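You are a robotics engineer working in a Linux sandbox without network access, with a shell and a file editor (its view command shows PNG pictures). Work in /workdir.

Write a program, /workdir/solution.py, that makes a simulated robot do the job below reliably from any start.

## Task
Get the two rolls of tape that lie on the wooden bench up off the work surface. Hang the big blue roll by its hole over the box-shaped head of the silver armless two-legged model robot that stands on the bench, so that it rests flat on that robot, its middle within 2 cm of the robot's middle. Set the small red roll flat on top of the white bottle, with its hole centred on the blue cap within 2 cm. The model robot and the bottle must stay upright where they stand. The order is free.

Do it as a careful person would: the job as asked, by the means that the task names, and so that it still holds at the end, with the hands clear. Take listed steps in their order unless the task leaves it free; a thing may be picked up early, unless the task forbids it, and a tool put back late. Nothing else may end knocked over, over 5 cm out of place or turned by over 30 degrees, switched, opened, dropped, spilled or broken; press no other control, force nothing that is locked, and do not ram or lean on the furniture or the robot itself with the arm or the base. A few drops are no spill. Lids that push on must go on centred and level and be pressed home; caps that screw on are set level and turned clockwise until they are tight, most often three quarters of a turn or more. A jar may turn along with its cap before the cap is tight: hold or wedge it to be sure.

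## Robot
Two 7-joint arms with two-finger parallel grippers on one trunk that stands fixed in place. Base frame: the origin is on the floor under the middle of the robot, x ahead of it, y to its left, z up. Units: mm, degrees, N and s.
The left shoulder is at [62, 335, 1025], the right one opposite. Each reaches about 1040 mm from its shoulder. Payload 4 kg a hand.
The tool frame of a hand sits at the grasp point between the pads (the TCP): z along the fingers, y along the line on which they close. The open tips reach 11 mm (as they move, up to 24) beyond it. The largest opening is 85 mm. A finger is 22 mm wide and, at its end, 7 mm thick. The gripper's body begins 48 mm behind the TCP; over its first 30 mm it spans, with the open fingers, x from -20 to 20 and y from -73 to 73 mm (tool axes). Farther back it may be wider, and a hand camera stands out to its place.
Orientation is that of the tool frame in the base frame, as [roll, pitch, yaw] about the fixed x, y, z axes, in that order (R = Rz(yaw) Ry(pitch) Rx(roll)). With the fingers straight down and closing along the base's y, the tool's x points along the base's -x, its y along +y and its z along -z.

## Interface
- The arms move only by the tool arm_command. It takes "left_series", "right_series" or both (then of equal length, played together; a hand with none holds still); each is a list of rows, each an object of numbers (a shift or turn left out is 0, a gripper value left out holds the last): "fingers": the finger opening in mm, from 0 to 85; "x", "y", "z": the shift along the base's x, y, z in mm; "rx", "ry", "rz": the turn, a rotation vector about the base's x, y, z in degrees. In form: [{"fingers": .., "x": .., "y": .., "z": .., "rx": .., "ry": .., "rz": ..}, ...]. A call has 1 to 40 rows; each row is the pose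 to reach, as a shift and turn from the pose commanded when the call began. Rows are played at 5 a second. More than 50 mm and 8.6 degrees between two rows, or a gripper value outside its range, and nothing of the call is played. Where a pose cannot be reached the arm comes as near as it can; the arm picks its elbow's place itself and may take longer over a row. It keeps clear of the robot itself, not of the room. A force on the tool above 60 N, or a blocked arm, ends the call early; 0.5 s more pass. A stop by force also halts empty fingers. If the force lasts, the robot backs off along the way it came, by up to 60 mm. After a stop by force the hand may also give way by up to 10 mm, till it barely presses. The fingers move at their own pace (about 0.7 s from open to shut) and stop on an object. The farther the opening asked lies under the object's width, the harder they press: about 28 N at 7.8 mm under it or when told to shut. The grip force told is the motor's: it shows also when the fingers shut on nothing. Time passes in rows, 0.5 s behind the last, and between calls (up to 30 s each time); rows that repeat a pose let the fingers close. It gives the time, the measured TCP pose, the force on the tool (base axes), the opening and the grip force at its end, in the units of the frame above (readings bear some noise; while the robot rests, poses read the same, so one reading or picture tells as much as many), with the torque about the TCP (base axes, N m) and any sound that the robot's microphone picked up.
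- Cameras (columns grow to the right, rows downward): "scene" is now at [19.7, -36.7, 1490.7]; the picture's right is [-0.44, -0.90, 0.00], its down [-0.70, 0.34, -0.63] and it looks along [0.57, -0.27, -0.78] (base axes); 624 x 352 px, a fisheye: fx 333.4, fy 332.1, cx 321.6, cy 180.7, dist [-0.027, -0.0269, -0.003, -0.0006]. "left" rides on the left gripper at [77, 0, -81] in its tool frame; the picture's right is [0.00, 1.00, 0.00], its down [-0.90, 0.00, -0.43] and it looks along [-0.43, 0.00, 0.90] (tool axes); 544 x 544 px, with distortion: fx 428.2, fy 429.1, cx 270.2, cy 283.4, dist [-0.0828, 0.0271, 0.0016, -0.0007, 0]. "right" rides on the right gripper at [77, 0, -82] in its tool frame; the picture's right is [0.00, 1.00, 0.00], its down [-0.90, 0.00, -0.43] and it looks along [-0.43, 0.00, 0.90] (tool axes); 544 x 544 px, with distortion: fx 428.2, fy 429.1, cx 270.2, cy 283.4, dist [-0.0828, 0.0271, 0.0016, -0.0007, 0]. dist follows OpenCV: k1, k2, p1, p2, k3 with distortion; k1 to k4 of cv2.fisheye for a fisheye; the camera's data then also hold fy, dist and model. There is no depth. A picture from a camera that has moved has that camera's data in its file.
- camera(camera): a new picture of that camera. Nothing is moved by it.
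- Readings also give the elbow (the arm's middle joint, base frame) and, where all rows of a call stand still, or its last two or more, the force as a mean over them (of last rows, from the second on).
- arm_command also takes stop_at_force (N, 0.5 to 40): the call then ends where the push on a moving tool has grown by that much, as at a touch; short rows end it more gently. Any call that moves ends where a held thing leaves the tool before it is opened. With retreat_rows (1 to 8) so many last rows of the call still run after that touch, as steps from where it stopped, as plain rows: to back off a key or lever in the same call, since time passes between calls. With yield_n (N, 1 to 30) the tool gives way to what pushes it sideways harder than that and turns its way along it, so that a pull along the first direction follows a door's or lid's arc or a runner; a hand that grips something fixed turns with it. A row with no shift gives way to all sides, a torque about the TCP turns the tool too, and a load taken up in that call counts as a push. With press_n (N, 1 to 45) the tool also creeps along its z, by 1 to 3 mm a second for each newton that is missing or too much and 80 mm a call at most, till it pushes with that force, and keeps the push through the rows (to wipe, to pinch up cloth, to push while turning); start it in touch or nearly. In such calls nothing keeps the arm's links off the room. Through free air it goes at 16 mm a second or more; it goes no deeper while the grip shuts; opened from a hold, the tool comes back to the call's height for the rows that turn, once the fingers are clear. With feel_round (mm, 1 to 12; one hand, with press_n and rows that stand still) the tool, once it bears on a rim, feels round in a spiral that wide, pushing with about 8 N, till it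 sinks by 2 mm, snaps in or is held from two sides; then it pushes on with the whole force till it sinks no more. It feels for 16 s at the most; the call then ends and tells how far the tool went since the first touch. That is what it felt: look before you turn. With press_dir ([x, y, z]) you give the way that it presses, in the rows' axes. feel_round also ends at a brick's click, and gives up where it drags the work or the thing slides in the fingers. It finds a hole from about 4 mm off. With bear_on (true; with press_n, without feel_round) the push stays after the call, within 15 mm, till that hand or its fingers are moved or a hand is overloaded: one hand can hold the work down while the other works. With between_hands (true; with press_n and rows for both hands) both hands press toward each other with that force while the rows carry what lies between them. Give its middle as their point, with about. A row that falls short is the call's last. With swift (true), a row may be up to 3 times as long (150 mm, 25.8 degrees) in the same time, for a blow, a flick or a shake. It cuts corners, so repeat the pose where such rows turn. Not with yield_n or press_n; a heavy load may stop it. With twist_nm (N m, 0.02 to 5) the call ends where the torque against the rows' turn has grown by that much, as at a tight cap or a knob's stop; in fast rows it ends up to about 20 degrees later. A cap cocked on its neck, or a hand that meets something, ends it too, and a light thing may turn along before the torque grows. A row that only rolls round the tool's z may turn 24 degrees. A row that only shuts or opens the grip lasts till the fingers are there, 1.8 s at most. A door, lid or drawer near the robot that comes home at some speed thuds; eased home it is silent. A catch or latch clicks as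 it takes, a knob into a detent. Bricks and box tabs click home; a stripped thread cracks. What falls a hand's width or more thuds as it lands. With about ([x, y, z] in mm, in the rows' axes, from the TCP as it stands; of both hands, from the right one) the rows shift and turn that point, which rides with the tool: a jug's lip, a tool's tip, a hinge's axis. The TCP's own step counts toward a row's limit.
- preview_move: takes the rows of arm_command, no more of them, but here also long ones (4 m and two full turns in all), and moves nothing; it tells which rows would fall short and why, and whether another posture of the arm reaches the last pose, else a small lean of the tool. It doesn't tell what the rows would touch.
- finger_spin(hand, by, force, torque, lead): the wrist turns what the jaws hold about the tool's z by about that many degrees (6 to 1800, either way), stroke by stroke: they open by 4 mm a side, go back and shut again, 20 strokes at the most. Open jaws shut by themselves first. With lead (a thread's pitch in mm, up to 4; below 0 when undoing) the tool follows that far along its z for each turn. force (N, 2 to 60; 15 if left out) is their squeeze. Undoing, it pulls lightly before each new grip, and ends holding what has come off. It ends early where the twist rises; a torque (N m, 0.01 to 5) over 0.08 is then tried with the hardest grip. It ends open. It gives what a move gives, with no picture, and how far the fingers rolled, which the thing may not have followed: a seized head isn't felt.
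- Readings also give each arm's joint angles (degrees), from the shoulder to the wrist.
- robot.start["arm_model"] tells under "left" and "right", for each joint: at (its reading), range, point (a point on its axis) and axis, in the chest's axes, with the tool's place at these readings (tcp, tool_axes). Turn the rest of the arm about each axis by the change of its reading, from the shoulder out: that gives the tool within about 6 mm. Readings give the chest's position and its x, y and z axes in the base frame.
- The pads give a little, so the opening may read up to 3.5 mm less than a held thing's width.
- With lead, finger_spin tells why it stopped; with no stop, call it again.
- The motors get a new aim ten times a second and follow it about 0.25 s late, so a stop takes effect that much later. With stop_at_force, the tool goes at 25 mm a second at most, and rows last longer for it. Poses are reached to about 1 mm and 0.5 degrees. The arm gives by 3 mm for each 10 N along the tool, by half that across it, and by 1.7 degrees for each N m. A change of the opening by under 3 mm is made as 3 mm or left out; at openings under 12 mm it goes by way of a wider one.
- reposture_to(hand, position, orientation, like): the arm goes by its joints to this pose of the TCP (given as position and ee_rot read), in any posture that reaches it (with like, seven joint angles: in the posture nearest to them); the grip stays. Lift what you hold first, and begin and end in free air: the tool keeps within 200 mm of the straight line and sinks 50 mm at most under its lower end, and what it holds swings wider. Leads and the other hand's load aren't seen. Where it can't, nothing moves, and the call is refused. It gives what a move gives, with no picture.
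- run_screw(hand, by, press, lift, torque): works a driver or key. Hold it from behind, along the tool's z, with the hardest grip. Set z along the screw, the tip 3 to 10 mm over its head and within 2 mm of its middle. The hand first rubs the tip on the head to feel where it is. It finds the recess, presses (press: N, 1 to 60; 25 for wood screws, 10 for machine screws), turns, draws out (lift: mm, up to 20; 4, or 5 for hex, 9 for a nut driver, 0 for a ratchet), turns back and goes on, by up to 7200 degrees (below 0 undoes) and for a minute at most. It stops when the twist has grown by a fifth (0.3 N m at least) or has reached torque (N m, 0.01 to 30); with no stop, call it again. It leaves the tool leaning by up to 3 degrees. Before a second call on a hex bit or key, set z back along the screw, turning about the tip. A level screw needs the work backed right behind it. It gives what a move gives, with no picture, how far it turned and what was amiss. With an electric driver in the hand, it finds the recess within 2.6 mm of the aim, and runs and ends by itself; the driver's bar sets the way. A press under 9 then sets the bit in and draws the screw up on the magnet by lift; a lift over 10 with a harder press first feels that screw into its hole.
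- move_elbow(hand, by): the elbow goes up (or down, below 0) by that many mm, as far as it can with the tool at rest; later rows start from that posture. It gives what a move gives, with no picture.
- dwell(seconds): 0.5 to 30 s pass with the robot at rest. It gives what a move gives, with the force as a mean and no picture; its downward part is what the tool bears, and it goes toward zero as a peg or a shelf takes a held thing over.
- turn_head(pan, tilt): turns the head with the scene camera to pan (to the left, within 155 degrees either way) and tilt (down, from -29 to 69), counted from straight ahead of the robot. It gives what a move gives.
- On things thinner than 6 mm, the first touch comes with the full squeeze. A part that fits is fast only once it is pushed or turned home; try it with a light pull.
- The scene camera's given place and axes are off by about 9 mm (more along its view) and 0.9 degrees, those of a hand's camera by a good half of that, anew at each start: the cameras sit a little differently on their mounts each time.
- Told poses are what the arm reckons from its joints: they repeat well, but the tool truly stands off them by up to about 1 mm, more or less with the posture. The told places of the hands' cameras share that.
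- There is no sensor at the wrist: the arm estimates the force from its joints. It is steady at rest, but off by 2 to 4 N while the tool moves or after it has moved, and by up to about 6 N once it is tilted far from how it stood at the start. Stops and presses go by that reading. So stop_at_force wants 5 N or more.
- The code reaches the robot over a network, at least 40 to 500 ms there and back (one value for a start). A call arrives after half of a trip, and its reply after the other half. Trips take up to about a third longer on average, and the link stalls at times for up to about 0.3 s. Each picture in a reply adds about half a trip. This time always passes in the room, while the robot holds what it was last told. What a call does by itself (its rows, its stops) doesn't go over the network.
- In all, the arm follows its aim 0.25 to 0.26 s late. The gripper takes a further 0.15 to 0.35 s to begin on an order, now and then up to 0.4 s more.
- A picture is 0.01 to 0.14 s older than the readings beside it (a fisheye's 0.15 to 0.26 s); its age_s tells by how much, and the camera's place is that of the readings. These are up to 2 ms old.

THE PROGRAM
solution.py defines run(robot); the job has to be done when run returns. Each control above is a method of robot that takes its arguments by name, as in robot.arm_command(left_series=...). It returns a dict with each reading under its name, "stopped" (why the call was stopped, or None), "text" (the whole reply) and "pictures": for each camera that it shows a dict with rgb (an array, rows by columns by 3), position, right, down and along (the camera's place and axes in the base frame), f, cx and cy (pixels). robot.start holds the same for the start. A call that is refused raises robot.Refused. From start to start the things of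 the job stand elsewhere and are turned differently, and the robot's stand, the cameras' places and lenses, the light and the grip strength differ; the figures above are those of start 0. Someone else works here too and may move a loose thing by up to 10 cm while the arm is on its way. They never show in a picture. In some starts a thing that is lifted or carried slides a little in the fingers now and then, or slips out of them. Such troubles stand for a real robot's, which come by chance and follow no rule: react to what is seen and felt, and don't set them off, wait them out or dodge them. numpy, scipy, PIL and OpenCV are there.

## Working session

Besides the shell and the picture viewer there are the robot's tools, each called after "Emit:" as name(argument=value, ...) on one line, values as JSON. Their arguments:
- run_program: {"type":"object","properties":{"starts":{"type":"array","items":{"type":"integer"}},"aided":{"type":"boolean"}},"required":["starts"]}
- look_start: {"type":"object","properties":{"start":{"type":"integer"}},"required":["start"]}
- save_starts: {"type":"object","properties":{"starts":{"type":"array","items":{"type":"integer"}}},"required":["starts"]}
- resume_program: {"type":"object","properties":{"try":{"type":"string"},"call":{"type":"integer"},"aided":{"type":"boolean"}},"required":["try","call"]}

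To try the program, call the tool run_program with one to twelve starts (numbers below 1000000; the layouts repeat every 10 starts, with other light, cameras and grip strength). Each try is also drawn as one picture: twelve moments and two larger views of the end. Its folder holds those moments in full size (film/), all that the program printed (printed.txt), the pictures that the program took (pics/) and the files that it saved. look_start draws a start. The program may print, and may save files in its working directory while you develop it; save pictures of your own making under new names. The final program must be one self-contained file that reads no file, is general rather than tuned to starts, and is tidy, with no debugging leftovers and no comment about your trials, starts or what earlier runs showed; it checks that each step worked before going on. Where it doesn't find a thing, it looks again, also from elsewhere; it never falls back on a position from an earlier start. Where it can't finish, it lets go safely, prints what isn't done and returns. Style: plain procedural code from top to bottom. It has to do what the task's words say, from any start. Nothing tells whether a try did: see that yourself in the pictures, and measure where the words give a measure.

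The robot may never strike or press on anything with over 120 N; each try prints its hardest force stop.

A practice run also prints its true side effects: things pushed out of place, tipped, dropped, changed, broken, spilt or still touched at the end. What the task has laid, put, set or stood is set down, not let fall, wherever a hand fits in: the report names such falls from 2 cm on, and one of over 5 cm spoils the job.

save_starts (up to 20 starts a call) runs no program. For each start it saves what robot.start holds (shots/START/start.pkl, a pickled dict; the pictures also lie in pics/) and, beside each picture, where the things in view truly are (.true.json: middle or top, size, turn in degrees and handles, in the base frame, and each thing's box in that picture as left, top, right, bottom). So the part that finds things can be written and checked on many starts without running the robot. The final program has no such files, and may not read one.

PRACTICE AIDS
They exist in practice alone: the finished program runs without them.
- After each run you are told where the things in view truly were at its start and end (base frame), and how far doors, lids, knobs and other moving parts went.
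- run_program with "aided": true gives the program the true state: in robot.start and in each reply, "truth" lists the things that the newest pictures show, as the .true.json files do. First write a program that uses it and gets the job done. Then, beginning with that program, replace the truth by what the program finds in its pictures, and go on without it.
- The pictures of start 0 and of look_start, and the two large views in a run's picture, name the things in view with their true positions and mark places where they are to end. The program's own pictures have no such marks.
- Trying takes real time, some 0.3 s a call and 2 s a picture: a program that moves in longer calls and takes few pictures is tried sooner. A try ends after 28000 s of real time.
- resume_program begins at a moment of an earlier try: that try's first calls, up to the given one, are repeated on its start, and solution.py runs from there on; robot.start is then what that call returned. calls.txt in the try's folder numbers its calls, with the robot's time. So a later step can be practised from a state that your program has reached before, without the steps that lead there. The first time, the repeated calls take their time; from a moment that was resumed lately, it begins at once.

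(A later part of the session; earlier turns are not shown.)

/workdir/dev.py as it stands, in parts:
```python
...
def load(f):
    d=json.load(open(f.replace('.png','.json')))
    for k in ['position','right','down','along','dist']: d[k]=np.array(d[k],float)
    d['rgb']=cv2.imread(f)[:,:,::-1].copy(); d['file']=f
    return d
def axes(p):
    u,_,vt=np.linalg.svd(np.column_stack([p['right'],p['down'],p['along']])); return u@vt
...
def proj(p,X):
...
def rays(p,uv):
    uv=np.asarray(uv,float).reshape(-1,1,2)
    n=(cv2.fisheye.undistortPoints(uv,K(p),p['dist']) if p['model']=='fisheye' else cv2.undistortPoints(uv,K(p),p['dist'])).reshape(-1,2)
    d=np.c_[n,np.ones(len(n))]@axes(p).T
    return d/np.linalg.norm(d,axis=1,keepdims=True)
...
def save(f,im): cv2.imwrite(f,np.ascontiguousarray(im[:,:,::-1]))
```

Emit:
run_program(starts=[0,10,8], aided=true)

```text
start 0: the program ran to its end; ended at 48 s after 44 calls; force stops 0; side effects: none; picture: runs/007_start0/film.png
truly, at the start (base frame, mm): masking tape middle [705.0, -142.0, 732.0], turned -91.0 degrees; linkage robot middle [752.0, -17.0, 897.0], turned 85.0 degrees; insulating tape middle [578.0, -21.0, 729.0], turned -83.0 degrees; alcohol bottle middle [670.0, 120.0, 794.0], turned -90.0 degrees; stilt robot head middle [426.0, 294.0, 1104.0], turned to -0.0 degrees (shut -60.0, open 60.0); stilt robot left arm middle [324.0, 318.0, 1051.0], turned to -0.0 degrees (shut 0.0, open 100.0); stilt robot middle [426.0, 290.0, 934.0], turned -90.0 degrees; black robot left arm middle [691.0, -383.0, 1095.0], turned to -0.0 degrees (shut 0.0, open 100.0); linkage robot head middle [755.0, -18.0, 1091.0], turned to 0.0 degrees (shut -60.0, open 60.0)
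truly, at the end (base frame, mm): masking tape middle [759.0, -25.0, 1082.0], turned -98.0 degrees; linkage robot middle [752.0, -17.0, 897.0], turned 85.0 degrees; insulating tape middle [578.0, -21.0, 729.0], turned -83.0 degrees; alcohol bottle middle [670.0, 120.0, 794.0], turned -90.0 degrees; linkage robot head middle [755.0, -18.0, 1091.0], turned to 0.0 degrees (shut -60.0, open 60.0); stilt robot left arm middle [324.0, 318.0, 1051.0], turned to -0.0 degrees (shut 0.0, open 100.0); stilt robot head middle [426.0, 294.0, 1104.0], turned to -0.0 degrees (shut -60.0, open 60.0); lid middle [670.0, 120.0, 863.0], turned -90.0 degrees; black robot left arm middle [691.0, -383.0, 1095.0], turned to -0.0 degrees (shut 0.0, open 100.0); stilt robot middle [426.0, 290.0, 934.0], turned -90.0 degrees; black robot head middle [795.0, -367.0, 1147.0], turned to -0.0 degrees (shut -60.0, open 60.0); black robot right arm middle [898.0, -346.0, 1095.0], turned to -0.0 degrees (shut 0.0, open 100.0); black robot middle [777.0, -369.0, 930.0], turned -90.0 degrees
truly, parts that move: stilt robot head turns from -60 (shut) to 60 (open) degrees: -0 at the start, -0 to -0 on the way, -0 at the end; stilt robot left arm turns from 0 (shut) to 100 (open) degrees: -0 at the start, -0 to -0 on the way, -0 at the end; black robot left arm turns from 0 (shut) to 100 (open) degrees: -0 at the start, -0 to -0 on the way, -0 at the end; linkage robot head turns from -60 (shut) to 60 (open) degrees: 0 at the start, 0 to 0 on the way, 0 at the end; black robot head turns from -60 (shut) to 60 (open) degrees: -0 at the start, -0 to -0 on the way, -0 at the end; low e string tuning peg turns from -180 (shut) to 180 (open) degrees: 0 at the start, 0 to 0 on the way, 0 at the end; a string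 tuning peg turns from -180 (shut) to 180 (open) degrees: 0 at the start, 0 to 0 on the way, 0 at the end; d string tuning peg turns from -180 (shut) to 180 (open) degrees: -0 at the start, -0 to -0 on the way, -0 at the end
, 897.0], 0), ('insulatin', [578.0, -21.0, 729.0], 0), ('alcohol b', [670.0, 120.0, 794.0], 0), ('linkage r', [755.0, -18.0, 1091.0], 0.0)]
go [ 760.   -70.3 1128.5] err [ 0.2 -0.5 -0.3] 0.1 [-2.2, 41.5, -56.9, 64.2, 63.5, 54.4, -44.4] [0.3, -1.8, 1.3] 20.4 None 36.9
    head 30 [('masking t', [759.0, -25.0, 1111.0], 5), ('linkage r', [752.0, -17.0, 897.0], 0), ('insulatin', [578.0, -21.0, 729.0], 0), ('alcohol b', [670.0, 120.0, 794.0], 0), ('linkage r', [755.0, -18.0, 1091.0], 0.0)]
go [ 760.   -70.3 1113.5] err [ 0.4 -0.6  0. ] 0.1 [-2.5, 41.8, -55.9, 66.4, 64.3, 52.4, -46.2] [2.0, -2.3, 0.9] 20.4 None 38.6
    head 15 [('masking t', [759.0, -25.0, 1097.0], 5), ('linkage r', [752.0, -17.0, 897.0], 0), ('insulatin', [578.0, -21.0, 729.0], 0), ('alcohol b', [670.0, 120.0, 794.0], 0), ('linkage r', [755.0, -18.0, 1091.0], 0.0)]
go [ 760.   -70.3 1106.5] err [ 0.4  0.2 -0.1] 0.1 [-2.4, 41.9, -55.4, 67.3, 64.7, 51.5, -47.1] [2.9, -1.5, 0.7] 20.4 None 39.9
    head 8 [('masking t', [759.0, -25.0, 1090.0], 5), ('linkage r', [752.0, -17.0, 897.0], 0), ('insulatin', [578.0, -21.0, 729.0], 0), ('alcohol b', [670.0, 120.0, 794.0], 0), ('linkage r', [755.0, -18.0, 1091.0], 0.0)]
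go [ 760.   -70.3 1100.5] err [ 0.7 -0.2  3.2] 0.3 [-2.6, 42.0, -55.3, 67.6, 64.7, 51.0, -47.4] [3.9, -1.3, 4.7] 20.4 None 41.0
    head 2 [('masking t', [760.0, -25.0, 1087.0], 5), ('linkage r', [752.0, -17.0, 897.0], 0), ('insulatin', [578.0, -21.0, 729.0], 0), ('alcohol b', [670.0, 120.0, 794.0], 0), ('linkage r', [755.0, -18.0, 1091.0], -0.0)]
grip 28.4 28.3 0.1 [2.3, -1.3, 1.1] None
    released [('masking t', [759.0, -25.0, 1082.0], 0), ('linkage r', [752.0, -17.0, 897.0], 0), ('insulatin', [578.0, -21.0, 729.0], 0), ('alcohol b', [670.0, 120.0, 794.0], 0), ('linkage r', [755.0, -18.0, 1091.0], 0.0)]
go [ 760.   -70.3 1148.5] err [-0.   0.3 -0.3] 0.3 [-1.8, 41.3, -58.1, 60.8, 62.2, 57.2, -41.9] [2.1, 0.1, 2.3] 28.3 None 45.1
    clear [('masking t', [759.0, -25.0, 1082.0], 0), ('linkage r', [752.0, -17.0, 897.0], 0), ('insulatin', [578.0, -21.0, 729.0], 0), ('alcohol b', [670.0, 120.0, 794.0], 0), ('linkage r', [755.0, -18.0, 1091.0], 0.0)]
go [ 604.   -50.1 1155.1] err [-0.2 -0.4  0. ] 0.2 [-2.8, 21.2, -55.7, 116.2, 122.9, 51.1, -125.3] [3.4, -0.9, 1.2] 28.3 None 47.5
    side [('masking t', [759.0, -25.0, 1082.0], 0), ('linkage r', [752.0, -17.0, 897.0], 0), ('insulatin', [578.0, -21.0, 729.0], 0), ('alcohol b', [670.0, 120.0, 794.0], 0), ('linkage r', [755.0, -18.0, 1091.0], 0.0)]

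start 10: the program ran to its end; ended at 56 s after 44 calls; force stops 0; side effects: none; picture: runs/007_start10/film.png
truly, at the start (base frame, mm): masking tape middle [705.0, -142.0, 732.0], turned -91.0 degrees; linkage robot middle [752.0, -17.0, 897.0], turned 85.0 degrees; insulating tape middle [578.0, -21.0, 729.0], turned -83.0 degrees; alcohol bottle middle [670.0, 120.0, 794.0], turned -90.0 degrees; stilt robot head middle [426.0, 294.0, 1104.0], turned to -0.0 degrees (shut -60.0, open 60.0); stilt robot left arm middle [324.0, 318.0, 1051.0], turned to -0.0 degrees (shut 0.0, open 100.0); stilt robot right arm middle [530.0, 275.0, 1051.0], turned to -0.0 degrees (shut 0.0, open 100.0); stilt robot middle [426.0, 290.0, 934.0], turned -90.0 degrees; black robot left arm middle [691.0, -382.0, 1095.0], turned to -0.0 degrees (shut 0.0, open 100.0)
truly, at the end (base frame, mm): masking tape middle [758.0, -25.0, 1082.0], turned -96.0 degrees; linkage robot middle [752.0, -17.0, 897.0], turned 85.0 degrees; insulating tape middle [578.0, -21.0, 729.0], turned -83.0 degrees; alcohol bottle middle [670.0, 120.0, 794.0], turned -90.0 degrees; linkage robot head middle [755.0, -18.0, 1091.0], turned to 0.0 degrees (shut -60.0, open 60.0); stilt robot left arm middle [324.0, 318.0, 1051.0], turned to -0.0 degrees (shut 0.0, open 100.0); stilt robot head middle [426.0, 294.0, 1104.0], turned to -0.0 degrees (shut -60.0, open 60.0); lid middle [670.0, 120.0, 863.0], turned -90.0 degrees; black robot left arm middle [691.0, -382.0, 1095.0], turned to -0.0 degrees (shut 0.0, open 100.0); stilt robot right arm middle [530.0, 275.0, 1051.0], turned to -0.0 degrees (shut 0.0, open 100.0); stilt robot middle [426.0, 290.0, 934.0], turned -90.0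 degrees; black robot head middle [795.0, -367.0, 1147.0], turned to -0.0 degrees (shut -60.0, open 60.0); black robot right arm middle [898.0, -346.0, 1095.0], turned to -0.0 degrees (shut 0.0, open 100.0); black robot middle [777.0, -369.0, 930.0], turned -90.0 degrees
truly, parts that move: stilt robot head turns from -60 (shut) to 60 (open) degrees: -0 at the start, -0 to -0 on the way, -0 at the end; stilt robot left arm turns from 0 (shut) to 100 (open) degrees: -0 at the start, -0 to -0 on the way, -0 at the end; stilt robot right arm turns from 0 (shut) to 100 (open) degrees: -0 at the start, -0 to -0 on the way, -0 at the end; black robot left arm turns from 0 (shut) to 100 (open) degrees: -0 at the start, -0 to -0 on the way, -0 at the end; linkage robot head turns from -60 (shut) to 60 (open) degrees: 0 at the start, 0 to 0 on the way, 0 at the end; black robot head turns from -60 (shut) to 60 (open) degrees: -0 at the start, -0 to -0 on the way, -0 at the end; low e string tuning peg turns from -180 (shut) to 180 (open) degrees: 0 at the start, 0 to 0 on the way, 0 at the end; a string tuning peg turns from -180 (shut) to 180 (open) degrees: 0 at the start, 0 to 0 on the way, 0 at the end
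29.0], 0), ('alcohol b', [670.0, 120.0, 794.0], 0), ('linkage r', [755.0, -18.0, 1091.0], 0.0)]
go [ 761.1  -69.4 1128.5] err [-0.1  0.5 -0.1] 0.1 [-129.0, -43.5, -113.1, 63.6, 125.7, -51.9, -158.7] [-0.3, 0.1, -2.0] 20.9 None 42.6
    head 30 [('masking t', [758.0, -25.0, 1113.0], 0), ('linkage r', [752.0, -17.0, 897.0], 0), ('insulatin', [578.0, -21.0, 729.0], 0), ('alcohol b', [670.0, 120.0, 794.0], 0), ('linkage r', [755.0, -18.0, 1091.0], 0.0)]
go [ 761.1  -69.4 1113.5] err [-0.4 -0.4 -0.4] 0.1 [-128.5, -44.1, -113.3, 65.9, 124.3, -49.9, -157.0] [-0.6, 0.2, -1.8] 20.9 None 44.7
    head 15 [('masking t', [757.0, -25.0, 1098.0], 0), ('linkage r', [752.0, -17.0, 897.0], 0), ('insulatin', [578.0, -21.0, 729.0], 0), ('alcohol b', [670.0, 120.0, 794.0], 0), ('linkage r', [755.0, -18.0, 1091.0], 0.0)]
go [ 761.1  -69.4 1106.5] err [0.2 0.6 0.1] 0.1 [-128.3, -44.4, -113.5, 66.7, 123.6, -49.2, -156.3] [-0.1, 1.1, -1.8] 20.9 None 46.4
    head 8 [('masking t', [758.0, -25.0, 1091.0], 0), ('linkage r', [752.0, -17.0, 897.0], 0), ('insulatin', [578.0, -21.0, 729.0], 0), ('alcohol b', [670.0, 120.0, 794.0], 0), ('linkage r', [755.0, -18.0, 1091.0], 0.0)]
go [ 761.1  -69.4 1100.5] err [-0.3  0.1 -0.7] 0.2 [-128.5, -44.1, -115.1, 67.7, 124.4, -47.6, -156.1] [-0.7, 0.7, -2.0] 20.9 None 47.9
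    head 2 [('masking t', [757.0, -25.0, 1085.0], 0), ('linkage r', [752.0, -17.0, 897.0], 0), ('insulatin', [578.0, -21.0, 729.0], 0), ('alcohol b', [670.0, 120.0, 794.0], 0), ('linkage r', [755.0, -18.0, 1091.0], 0.0)]
grip 28.9 29.3 0.1 [-0.5, 0.3, -1.0] None
    released [('masking t', [758.0, -25.0, 1082.0], 0), ('linkage r', [752.0, -17.0, 897.0], 0), ('insulatin', [578.0, -21.0, 729.0], 0), ('alcohol b', [670.0, 120.0, 794.0], 0), ('linkage r', [755.0, -18.0, 1091.0], 0.0)]
go [ 761.1  -69.4 1148.5] err [-0.  -0.4 -0.2] 0.2 [-129.6, -43.3, -111.5, 60.3, 125.9, -55.1, -160.2] [-0.1, -0.1, -0.7] 29.3 None 52.8
    clear [('masking t', [758.0, -25.0, 1082.0], 0), ('linkage r', [752.0, -17.0, 897.0], 0), ('insulatin', [578.0, -21.0, 729.0], 0), ('alcohol b', [670.0, 120.0, 794.0], 0), ('linkage r', [755.0, -18.0, 1091.0], 0.0)]
go [ 604.   -50.1 1155.1] err [-0.3  0.1  0.1] 0.1 [-127.5, -13.3, -161.4, 117.0, 135.5, 29.9, -149.9] [1.1, -0.5, -0.9] 29.3 None 56.0
    side [('masking t', [758.0, -25.0, 1082.0], 0), ('linkage r', [752.0, -17.0, 897.0], 0), ('insulatin', [578.0, -21.0, 729.0], 0), ('alcohol b', [670.0, 120.0, 794.0], 0), ('linkage r', [755.0, -18.0, 1091.0], 0.0)]

start 8: the program ran to its end; ended at 54 s after 44 calls; force stops 0; side effects: none; picture: runs/007_start8/film.png
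truly, at the start (base frame, mm): masking tape middle [700.0, -170.0, 732.0], turned -90.0 degrees; linkage robot middle [797.0, -31.0, 897.0], turned -88.0 degrees; insulating tape middle [638.0, -12.0, 729.0], turned -51.0 degrees; alcohol bottle middle [720.0, 120.0, 794.0], turned -90.0 degrees; stilt robot head middle [476.0, 294.0, 1104.0], turned to -0.0 degrees (shut -60.0, open 60.0); stilt robot left arm middle [374.0, 318.0, 1051.0], turned to -0.0 degrees (shut 0.0, open 100.0); stilt robot middle [476.0, 290.0, 934.0], turned -90.0 degrees; stilt robot right arm middle [580.0, 275.0, 1051.0], turned to -0.0 degrees (shut 0.0, open 100.0)
truly, at the end (base frame, mm): masking tape middle [667.0, -227.0, 732.0], turned -91.0 degrees; linkage robot middle [797.0, -31.0, 897.0], turned -88.0 degrees; insulating tape middle [638.0, -12.0, 729.0], turned -51.0 degrees; alcohol bottle middle [720.0, 120.0, 794.0], turned -90.0 degrees; linkage robot head middle [794.0, -31.0, 1091.0], turned to 0.0 degrees (shut -60.0, open 60.0); stilt robot left arm middle [374.0, 318.0, 1051.0], turned to -0.0 degrees (shut 0.0, open 100.0); stilt robot head middle [476.0, 294.0, 1104.0], turned to -0.0 degrees (shut -60.0, open 60.0); black robot left arm middle [741.0, -383.0, 1095.0], turned to -0.0 degrees (shut 0.0, open 100.0); black robot head middle [845.0, -367.0, 1147.0], turned to -0.0 degrees (shut -60.0, open 60.0); lid middle [720.0, 120.0, 863.0], turned -90.0 degrees; stilt robot right arm middle [580.0, 275.0, 1051.0], turned to -0.0 degrees (shut 0.0, open 100.0); stilt robot middle [476.0, 290.0, 934.0], turned -90.0 degrees; black robot right arm middle [948.0, -346.0, 1095.0], turned to -0.0 degrees (shut 0.0, open 100.0); black robot middle [827.0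, -369.0, 930.0], turned -90.0 degrees
truly, parts that move: stilt robot head turns from -60 (shut) to 60 (open) degrees: -0 at the start, -0 to -0 on the way, -0 at the end; stilt robot left arm turns from 0 (shut) to 100 (open) degrees: -0 at the start, -0 to -0 on the way, -0 at the end; stilt robot right arm turns from 0 (shut) to 100 (open) degrees: -0 at the start, -0 to -0 on the way, -0 at the end; linkage robot head turns from -60 (shut) to 60 (open) degrees: 0 at the start, 0 to 0 on the way, 0 at the end; black robot left arm turns from 0 (shut) to 100 (open) degrees: -0 at the start, -0 to -0 on the way, -0 at the end; black robot head turns from -60 (shut) to 60 (open) degrees: -0 at the start, -0 to -0 on the way, -0 at the end; a string tuning peg turns from -180 (shut) to 180 (open) degrees: 0 at the start, 0 to 0 on the way, 0 at the end; low e string tuning peg turns from -180 (shut) to 180 (open) degrees: 0 at the start, 0 to 0 on the way, 0 at the end
-31.0, 897.0], 0), ('insulatin', [638.0, -12.0, 729.0], 0), ('alcohol b', [720.0, 120.0, 794.0], 0), ('linkage r', [794.0, -31.0, 1091.0], 0.0)]
go [ 834.8  -22.9 1158.5] err [ 0.4 -1.4 -3.4] 0.1 [10.3, 53.5, -56.7, 30.6, 58.5, 63.9, -19.0] [0.6, 0.4, -1.9] 4.9 None 42.2
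    head 30 [('masking t', [667.0, -227.0, 732.0], 0), ('linkage r', [797.0, -31.0, 897.0], 0), ('insulatin', [638.0, -12.0, 729.0], 0), ('alcohol b', [720.0, 120.0, 794.0], 0), ('linkage r', [794.0, -31.0, 1091.0], 0.0)]
go [ 834.8  -22.9 1143.5] err [ 0.3 -1.5 -2.8] 0.1 [8.5, 53.9, -59.1, 34.6, 61.4, 62.1, -21.8] [0.8, 0.2, -2.5] 4.9 None 44.0
    head 15 [('masking t', [667.0, -227.0, 732.0], 0), ('linkage r', [797.0, -31.0, 897.0], 0), ('insulatin', [638.0, -12.0, 729.0], 0), ('alcohol b', [720.0, 120.0, 794.0], 0), ('linkage r', [794.0, -31.0, 1091.0], 0.0)]
go [ 834.8  -22.9 1136.5] err [ 0.4 -1.3 -2.7] 0.2 [8.0, 53.9, -58.8, 36.2, 61.5, 61.0, -22.7] [1.7, 1.7, -1.3] 4.9 None 45.3
    head 8 [('masking t', [667.0, -227.0, 732.0], 0), ('linkage r', [797.0, -31.0, 897.0], 0), ('insulatin', [638.0, -12.0, 729.0], 0), ('alcohol b', [720.0, 120.0, 794.0], 0), ('linkage r', [794.0, -31.0, 1091.0], 0.0)]
go [ 834.8  -22.9 1130.5] err [-0.1 -1.8 -2.8] 0.1 [7.4, 53.9, -58.5, 37.7, 61.6, 60.1, -23.6] [2.2, 1.1, -1.8] 4.9 None 46.5
    head 2 [('masking t', [667.0, -227.0, 732.0], 0), ('linkage r', [797.0, -31.0, 897.0], 0), ('insulatin', [638.0, -12.0, 729.0], 0), ('alcohol b', [720.0, 120.0, 794.0], 0), ('linkage r', [794.0, -31.0, 1091.0], 0.0)]
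grip 12.9 12.9 0.0 [2.2, 1.1, -1.8] None
    released [('masking t', [667.0, -227.0, 732.0], 0), ('linkage r', [797.0, -31.0, 897.0], 0), ('insulatin', [638.0, -12.0, 729.0], 0), ('alcohol b', [720.0, 120.0, 794.0], 0), ('linkage r', [794.0, -31.0, 1091.0], 0.0)]
go [ 834.8  -22.9 1178.5] err [-0.4 -1.4 -3.2] 0.1 [12.5, 53.9, -58.4, 24.4, 59.6, 67.8, -15.9] [1.6, -0.3, -2.2] 12.9 None 50.8
    clear [('masking t', [667.0, -227.0, 732.0], 0), ('linkage r', [797.0, -31.0, 897.0], 0), ('insulatin', [638.0, -12.0, 729.0], 0), ('alcohol b', [720.0, 120.0, 794.0], 0), ('linkage r', [794.0, -31.0, 1091.0], 0.0)]
go [ 648.   -81.3 1155.1] err [ 0.1 -1.2 -3.1] 0.4 [-22.6, 28.1, -66.9, 114.8, 137.0, 40.6, -123.3] [3.3, 1.7, -3.6] 12.9 None 54.3
    side [('masking t', [667.0, -227.0, 732.0], 0), ('linkage r', [797.0, -31.0, 897.0], 0), ('insulatin', [638.0, -12.0, 729.0], 0), ('alcohol b', [720.0, 120.0, 794.0], 0), ('linkage r', [794.0, -31.0, 1091.0], 0.0)]
```

```bash
cd /workdir; for s in 0 8; do echo == $s; sed -e "s/('linkage r[^)]*)//g" -e "s/('alcohol[^)]*)//g" -e "s/('insul[^)]*)//g" runs/007_start$s/printed.txt | grep -v '^left\|^right\|survey' | cut -c1-230 | sed -n 13,30p; done; python3 - <<'E'
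import pickle,cv2,numpy as np
ims=[]
for s,ks in [(0,[8,9,10,11,15,16,17,18]),(8,[7,8]),(10,[9,15])]:
    L=pickle.load(open(f'runs/007_start{s}/log.pkl','rb'))
    for k in ks:
        l=L[k];im=cv2.resize(np.ascontiguousarray(l[1]['rgb'][:,:,::-1]),(400,400),interpolation=cv2.INTER_AREA);cv2.putText(im,f'{s} {l[0]}',(5,18),0,.6,(0,255,255),1);ims.append(im)
cv2.imwrite('v/a.png',np.vstack([np.hstack(ims[i:i+4]) for i in range(0,len(ims),4)]))
E
```

```text
== 0
go [ 713.  -186.1  748. ] err [-0.3 -0.1 -0.1] 0.1 [-19.2, 68.8, -47.7, 104.0, 143.4, 37.2, -108.3] [2.0, -2.2, 1.8] 45.2 None 22.1
    blue at [('masking t', [705.0, -142.0, 732.0], 0), , , , ]
grip 5 20.8 27.6 [2.0, -1.9, 1.6] None
    blue gripped [('masking t', [705.0, -142.0, 733.0], 0), , , , ]
go [ 713.  -186.1  778. ] err [-0.  -0.1 -0.4] 0.0 [-19.2, 64.4, -47.9, 104.6, 138.7, 35.0, -106.4] [2.4, -1.1, 0.7] 20.8 None 25.1
    blue held [('masking t', [706.0, -142.0, 762.0], 0), , , , ]
off [ -7.10091813 -44.21251546  15.52649887]
go [ 653.  -206.1  828. ] err [-0.  -0.1 -0.3] 0.0 [-24.9, 55.8, -51.9, 116.8, 138.0, 37.0, -109.9] [2.7, -1.6, 0.0] 20.8 None 26.7
time: 26.7
ri
go [ 653.  -206.1 1178. ] err [ 0.1  0.2 -0.5] 0.2 [-41.1, 27.9, -79.2, 85.5, 46.8, 47.7, -28.2] [1.7, -0.9, 1.9] 20.8 None 30.1
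    blue high [('masking t', [646.0, -162.0, 1162.0], 0), , , , ]
go [ 665.8  -59.7 1178.5] err [ 0.2  0.4 -0.5] 0.1 [-4.9, 29.6, -60.3, 74.1, 57.9, 57.1, -49.4] [2.8, -1.4, -0.1] 20.8 None 32.5
    head far [('masking t', [662.0, -14.0, 1163.0], 0), , , , ]
go [ 760.   -70.3 1153.5] err [-0.1  0.1 -0.9] 0.1 [-1.2, 40.8, -57.0, 60.3, 61.0, 57.2, -41.0] [1.8, -2.5, 0.9] 20.8 None 34.3
    head 55 [('masking t', [756.0, -26.0, 1137.0], 0), , , , ]
go [ 760.   -70.3 1128.5] err [ 0.2 -0.5 -0.3] 0.1 [-2.2, 41.5, -56.9, 64.2, 63.5, 54.4, -44.4] [0.3, -1.8, 1.3] 20.4 None 36.9
    head 30 [('masking t', [759.0, -25.0, 1111.0], 5), , , , ]
== 8
go [ 706.3 -214.3  748. ] err [ 0.5  0.9 19.9] 0.3 [-22.1, 65.8, -48.2, 106.9, 142.6, 37.7, -109.2] [1.1, 2.2, 0.1] 45.2 stopped in row 5 (right hand): the force on the tool changed by as much as was asked; the commanded pose now 
    blue at [('masking t', [668.0, -229.0, 732.0], 0), , , , ]
grip 5 4.2 0.9 [0.6, 1.8, 2.8] None
    blue gripped [('masking t', [668.0, -227.0, 732.0], 0), , , , ]
go [ 706.3 -214.3  778. ] err [-0.1 -1.  -3.4] 0.2 [-22.2, 64.4, -48.0, 106.9, 140.5, 36.2, -108.3] [1.4, 0.5, -1.8] 4.9 None 26.8
    blue held [('masking t', [667.0, -227.0, 732.0], 0), , , , ]
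off [-61.67432646   2.42174084   3.37949741]
go [ 646.3 -234.3  828. ] err [-0.4 -1.4 -2.5] 0.1 [-28.3, 55.7, -52.1, 119.1, 139.8, 38.1, -111.5] [1.5, 1.5, -1.3] 4.9 None 28.8
time: 28.8
ri
go [ 646.3 -234.3 1178. ] err [ 0.3 -1.9 -3.2] 0.2 [-46.7, 26.5, -80.3, 87.7, 44.9, 46.1, -27.1] [1.3, 0.7, -1.3] 4.9 None 33.2
    blue high [('masking t', [667.0, -227.0, 732.0], 0), , , , ]
go [ 739.9  -23.8 1208.5] err [ 0.5 -1.7 -2. ] 0.1 [3.2, 40.9, -61.2, 50.4, 58.1, 64.3, -30.7] [1.9, 1.2, -2.1] 4.9 None 37.1
    head far [('masking t', [667.0, -227.0, 732.0], 0), , , , ]
go [ 834.8  -22.9 1183.5] err [-0.2 -2.1 -2.8] 0.2 [13.5, 54.0, -57.5, 22.0, 58.5, 68.9, -14.3] [1.3, 1.0, -2.0] 4.9 None 38.9
    head 55 [('masking t', [667.0, -227.0, 732.0], 0), , , , ]
go [ 834.8  -22.9 1158.5] err [ 0.4 -1.4 -3.4] 0.1 [10.3, 53.5, -56.7, 30.6, 58.5, 63.9, -19.0] [0.6, 0.4, -1.9] 4.9 None 42.2
    head 30 [('masking t', [667.0, -227.0, 732.0], 0), , , , ]
```

View /workdir/v/a.png

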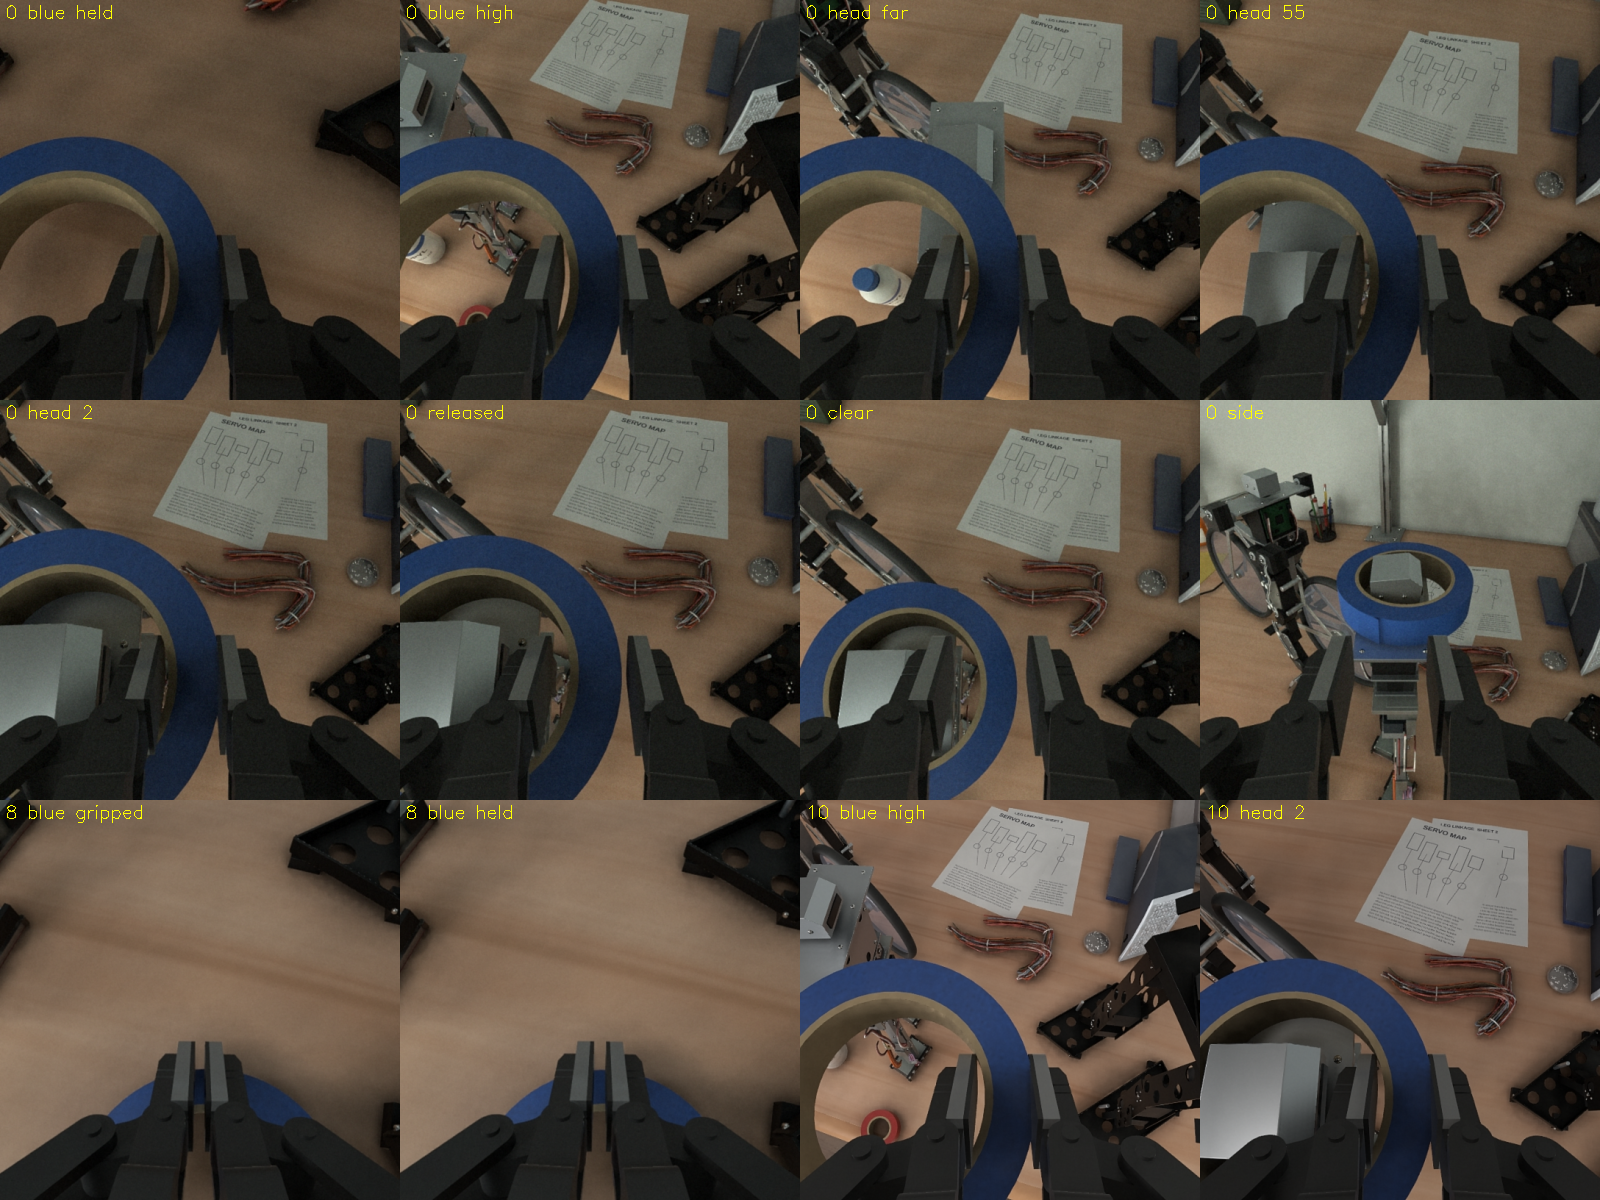

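```bash
cd /workdir; sed -e "s/('linkage r[^)]*)//g" -e "s/('alcohol[^)]*)//g" -e "s/('insul[^)]*)//g" runs/007_start8/printed.txt | cut -c1-100 | sed -n 10,17p
cat > stereo_t.py <<'E'
from dev import *
import time,sys
def cloud(a,b):
    # common virtual camera with x along the baseline
    base=b['position']-a['position'];B=np.linalg.norm(base);x=base/B
    z=a['along']-x*(a['along']@x);z/=np.linalg.norm(z);R=np.column_stack([x,np.cross(z,x),z])
    f=300;n=420
    u,v=np.meshgrid(np.arange(n)-n/2,np.arange(n)-n/2);D=np.dstack([u/f,v/f,np.ones_like(u)])@R.T
    ims=[]
    for p in (a,b):
        uv=proj(p,p['position']+D).astype(np.float32);im=cv2.remap(cv2.GaussianBlur(p['rgb'],(0,0),.7),uv[...,0],uv[...,1],cv2.INTER_LINEAR)
        im=(255*(im/255.)**.6).astype(np.uint8)
        ims.append(cv2.copyMakeBorder(im,0,0,112,0,cv2.BORDER_CONSTANT))
    sg=cv2.StereoSGBM_create(4,112,5,P1=8*3*25,P2=32*3*25,disp12MaxDiff=1,uniquenessRatio=12,speckleWindowSize=60,speckleRange=1,mode=cv2.STEREO_SGBM_MODE_HH)
    d=sg.compute(*ims)[:,112:]/16.
    g=cv2.cvtColor(ims[0][:,112:],cv2.COLOR_RGB2GRAY).astype(np.float32)
    gx=abs(cv2.Sobel(cv2.GaussianBlur(g,(0,0),1),cv2.CV_32F,1,0))/8
    ok=(d>5)&(gx>2.5)&(g>0)
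    X=a['position']+D*(f*B/np.maximum(d,1))[...,None]
    return X[ok],ims[0][:,112:],d*ok
if __name__=='__main__':
    L=pickle.load(open(sys.argv[1]+'/log.pkl','rb'));P=[l[1] for l in L if l[0]=='survey']
    t=time.time();C=[cloud(P[i+1],P[i]) for i in range(len(P)-1)];print(time.time()-t)
    from scipy.spatial import cKDTree
    keep=[]
    for i,c in enumerate(C):
        o=cKDTree(np.vstack([k[0] for j,k in enumerate(C) if j!=i]));keep.append(c[0][o.query(c[0],k=3)[0][:,-1]<6])
    X=np.vstack(keep);X=X[(X[:,2]>735)]
    H=np.zeros((420,420));i=((1100-X[:,0])/2).astype(int);j=((370-X[:,1])/2).astype(int);k=(i>=0)&(i<420)&(j>=0)&(j<420);np.maximum.at(H,(i[k],j[k]),X[k,2]-720)
    col=lambda a:cv2.applyColorMap(np.clip(a,0,255).astype(np.uint8),cv2.COLORMAP_TURBO)[:,:,::-1]*(a>0)[...,None]
    save('v/a.png',np.vstack([np.hstack([c[1] for c in C]+[col(H*.45)]),np.hstack([col(c[2]*3) for c in C]+[col(H*0)])]).astype(np.uint8))
E
python3 stereo_t.py runs/007_start8
```

```text
go [ 450  -40 1220] err [ 0.2 -0.1 -0.4] 0.2 [-11.6, -8.7, -63.9, 107.5, 54.2, 40.3, -77.1] [2.3, 1.
    survey [('masking t', [700.0, -170.0, 732.0], 0), , , , ]
go [ 520 -100 1000] err [-1.2  0.2 -0.3] 0.1 [-11.0, 19.5, -57.3, 122.3, 89.6, 32.6, -99.3] [0.5, 1.
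go [ 666.3 -174.3  928. ] err [-0.   1.3  0. ] 0.1 [-16.9, 39.0, -46.7, 109.9, 109.6, 25.9, -96.5] [
    blue far [('masking t', [700.0, -170.0, 732.0], 0), , , , ]
go [ 706.3 -214.3  798. ] err [-0.3  0.   1. ] 0.1 [-22.4, 61.0, -48.5, 107.3, 137.3, 34.5, -106.9] 
    blue near [('masking t', [667.0, -229.0, 732.0], 0), , , , ]
go [ 706.3 -214.3  748. ] err [ 0.5  0.9 19.9] 0.3 [-22.1, 65.8, -48.2, 106.9, 142.6, 37.7, -109.2] 
2.4733119010925293
```

View /workdir/v/a.png

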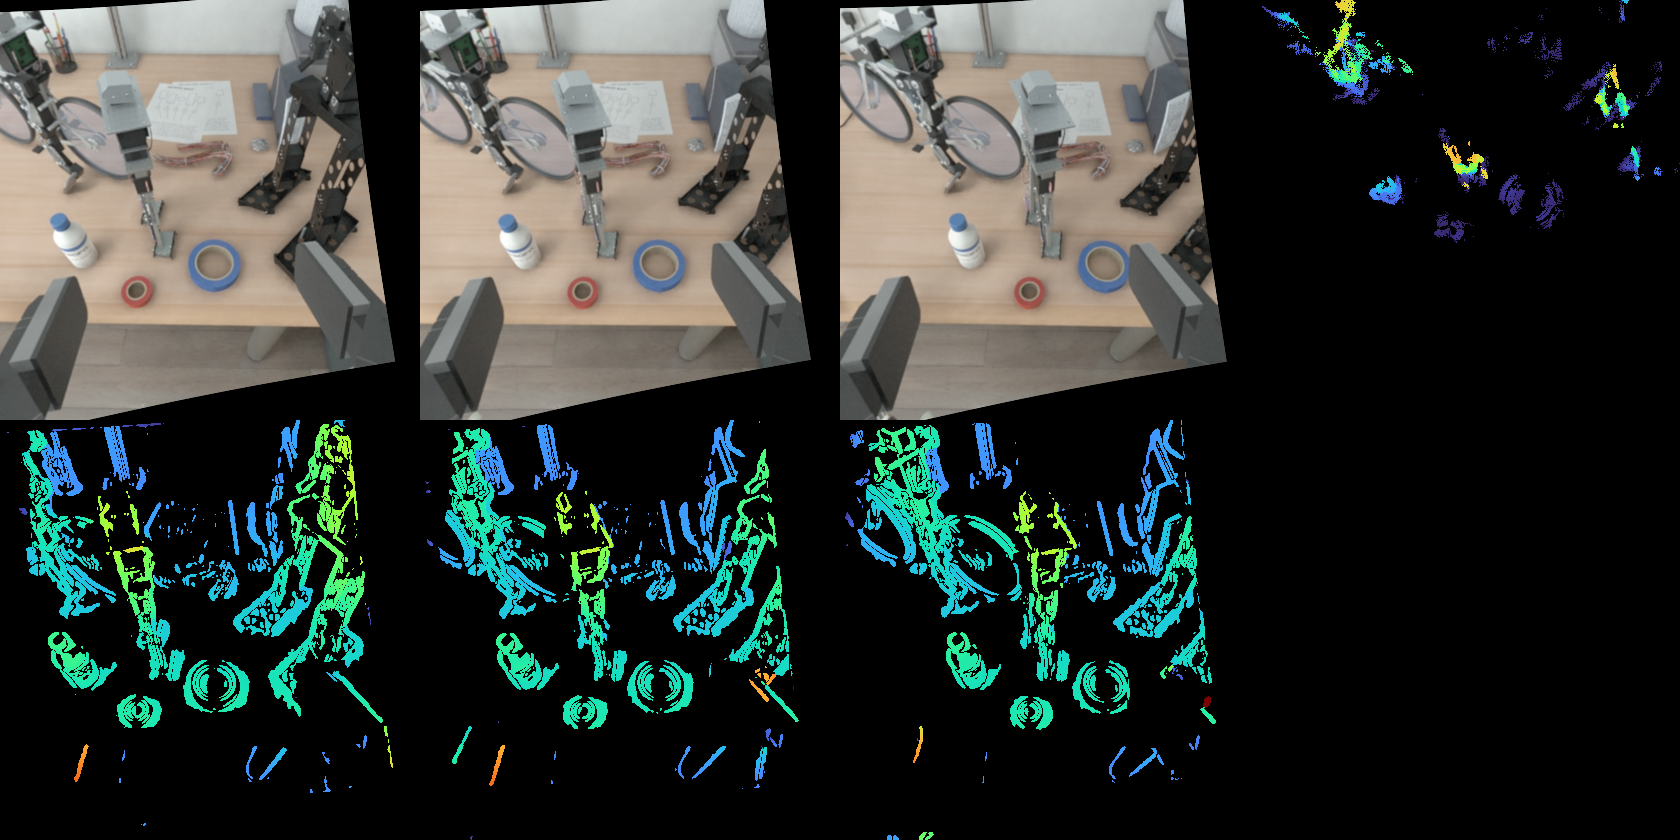

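```bash
cd /workdir; python3 - <<'E'
from dev import *
np.set_printoptions(suppress=True,linewidth=200)
ims=[]
for run in ['006_start0','007_start10','007_start8']:
    L=pickle.load(open(f'runs/{run}/log.pkl','rb'))
    M=[];
    for tag,p,T,r in L:
        R=Rot.from_euler('xyz',r['right_ee_rot'],degrees=True).as_matrix()
        M.append(np.r_[(p['position']-r['right_position'])@R,Rot.from_matrix(R.T@axes(p)).as_rotvec(degrees=True)])
    M=np.array(M);print(M.mean(0).round(2),M.std(0).round(2))
    if run[2]=='6': print(np.array([np.r_[l[1]['position'],l[3]['right_position']] for l in L[4:14]]))
    P=[l[1] for l in L if l[0]=='survey']
    m=np.mean([p['rgb'] for p in P],0);m=255*(m/255)**.5
    ims.append(cv2.resize(m[320:].astype(np.uint8),None,fx=2.5,fy=2.5,interpolation=cv2.INTER_CUBIC))
    # epipolar check
    for i in range(3):
        a,b=[cv2.cvtColor(P[k]['rgb'],cv2.COLOR_RGB2GRAY) for k in (i,i+1)]
        q=cv2.goodFeaturesToTrack(a[:330],300,.02,8);q2,s,_=cv2.calcOpticalFlowPyrLK(a,b,q,None,maxLevel=4)
        out=[]
        for mode in (0,1):
            Q=[]
            for k in (i,i+1):
                p=dict(P[k]);r=L[k][3]
                if mode:
                    R=Rot.from_euler('xyz',r['right_ee_rot'],degrees=True).as_matrix();p['position']=r['right_position']+R@M.mean(0)[:3];p['right'],p['down'],p['along']=(R@Rot.from_rotvec(M.mean(0)[3:],degrees=True).as_matrix()).T
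                Q.append(p)
            n=np.cross(Q[1]['position']-Q[0]['position'],rays(Q[0],q));n/=np.linalg.norm(n,axis=1)[:,None];out.append(np.median((n*rays(Q[1],q2)).sum(1)*430))
        print('  epi',np.round(out,2))
save('v/a.png',np.vstack(ims[:2]))
E
```

```text
[ 76.34   0.63 -81.97 -20.01 -19.98  88.35] [0.22 0.23 0.21 0.04 0.03 0.03]
[[ 532.   -45.4 1054.4  534.9  -42.2  942.2]
 [ 572.4  -25.5  904.7  575.4  -22.5  792.8]
 [ 572.2  -25.6  854.2  575.4  -22.6  742.4]
 [ 572.5  -25.9  855.2  575.4  -22.9  743.4]
 [ 572.   -24.9 1015.7  575.2  -22.1  903.7]
 [ 624.4   84.1 1044.5  627.9   87.3  932.7]
 [ 664.6  114.3 1025.2  667.6  117.3  913.1]
 [ 664.9  114.4 1011.3  668.1  117.5  899.6]
 [ 664.1  114.3  994.9  667.2  117.3  883.1]
 [ 664.2  114.9  977.2  667.3  118.1  865.3]]
  epi [-0.24  0.08]
  epi [0.1  0.26]
  epi [-0.02 -0.43]
[ 76.77  -0.57 -81.52 -20.02 -19.98  88.41] [0.25 0.22 0.24 0.06 0.06 0.04]
  epi [ 0.08 -0.12]
  epi [ 0.32 -0.2 ]
  epi [0.1  0.42]
[ 76.52  -0.36 -81.9  -19.97 -20.01  88.47] [0.19 0.16 0.19 0.05 0.05 0.03]
  epi [0.63 0.05]
  epi [0.41 0.31]
  epi [-0.07  0.27]
```

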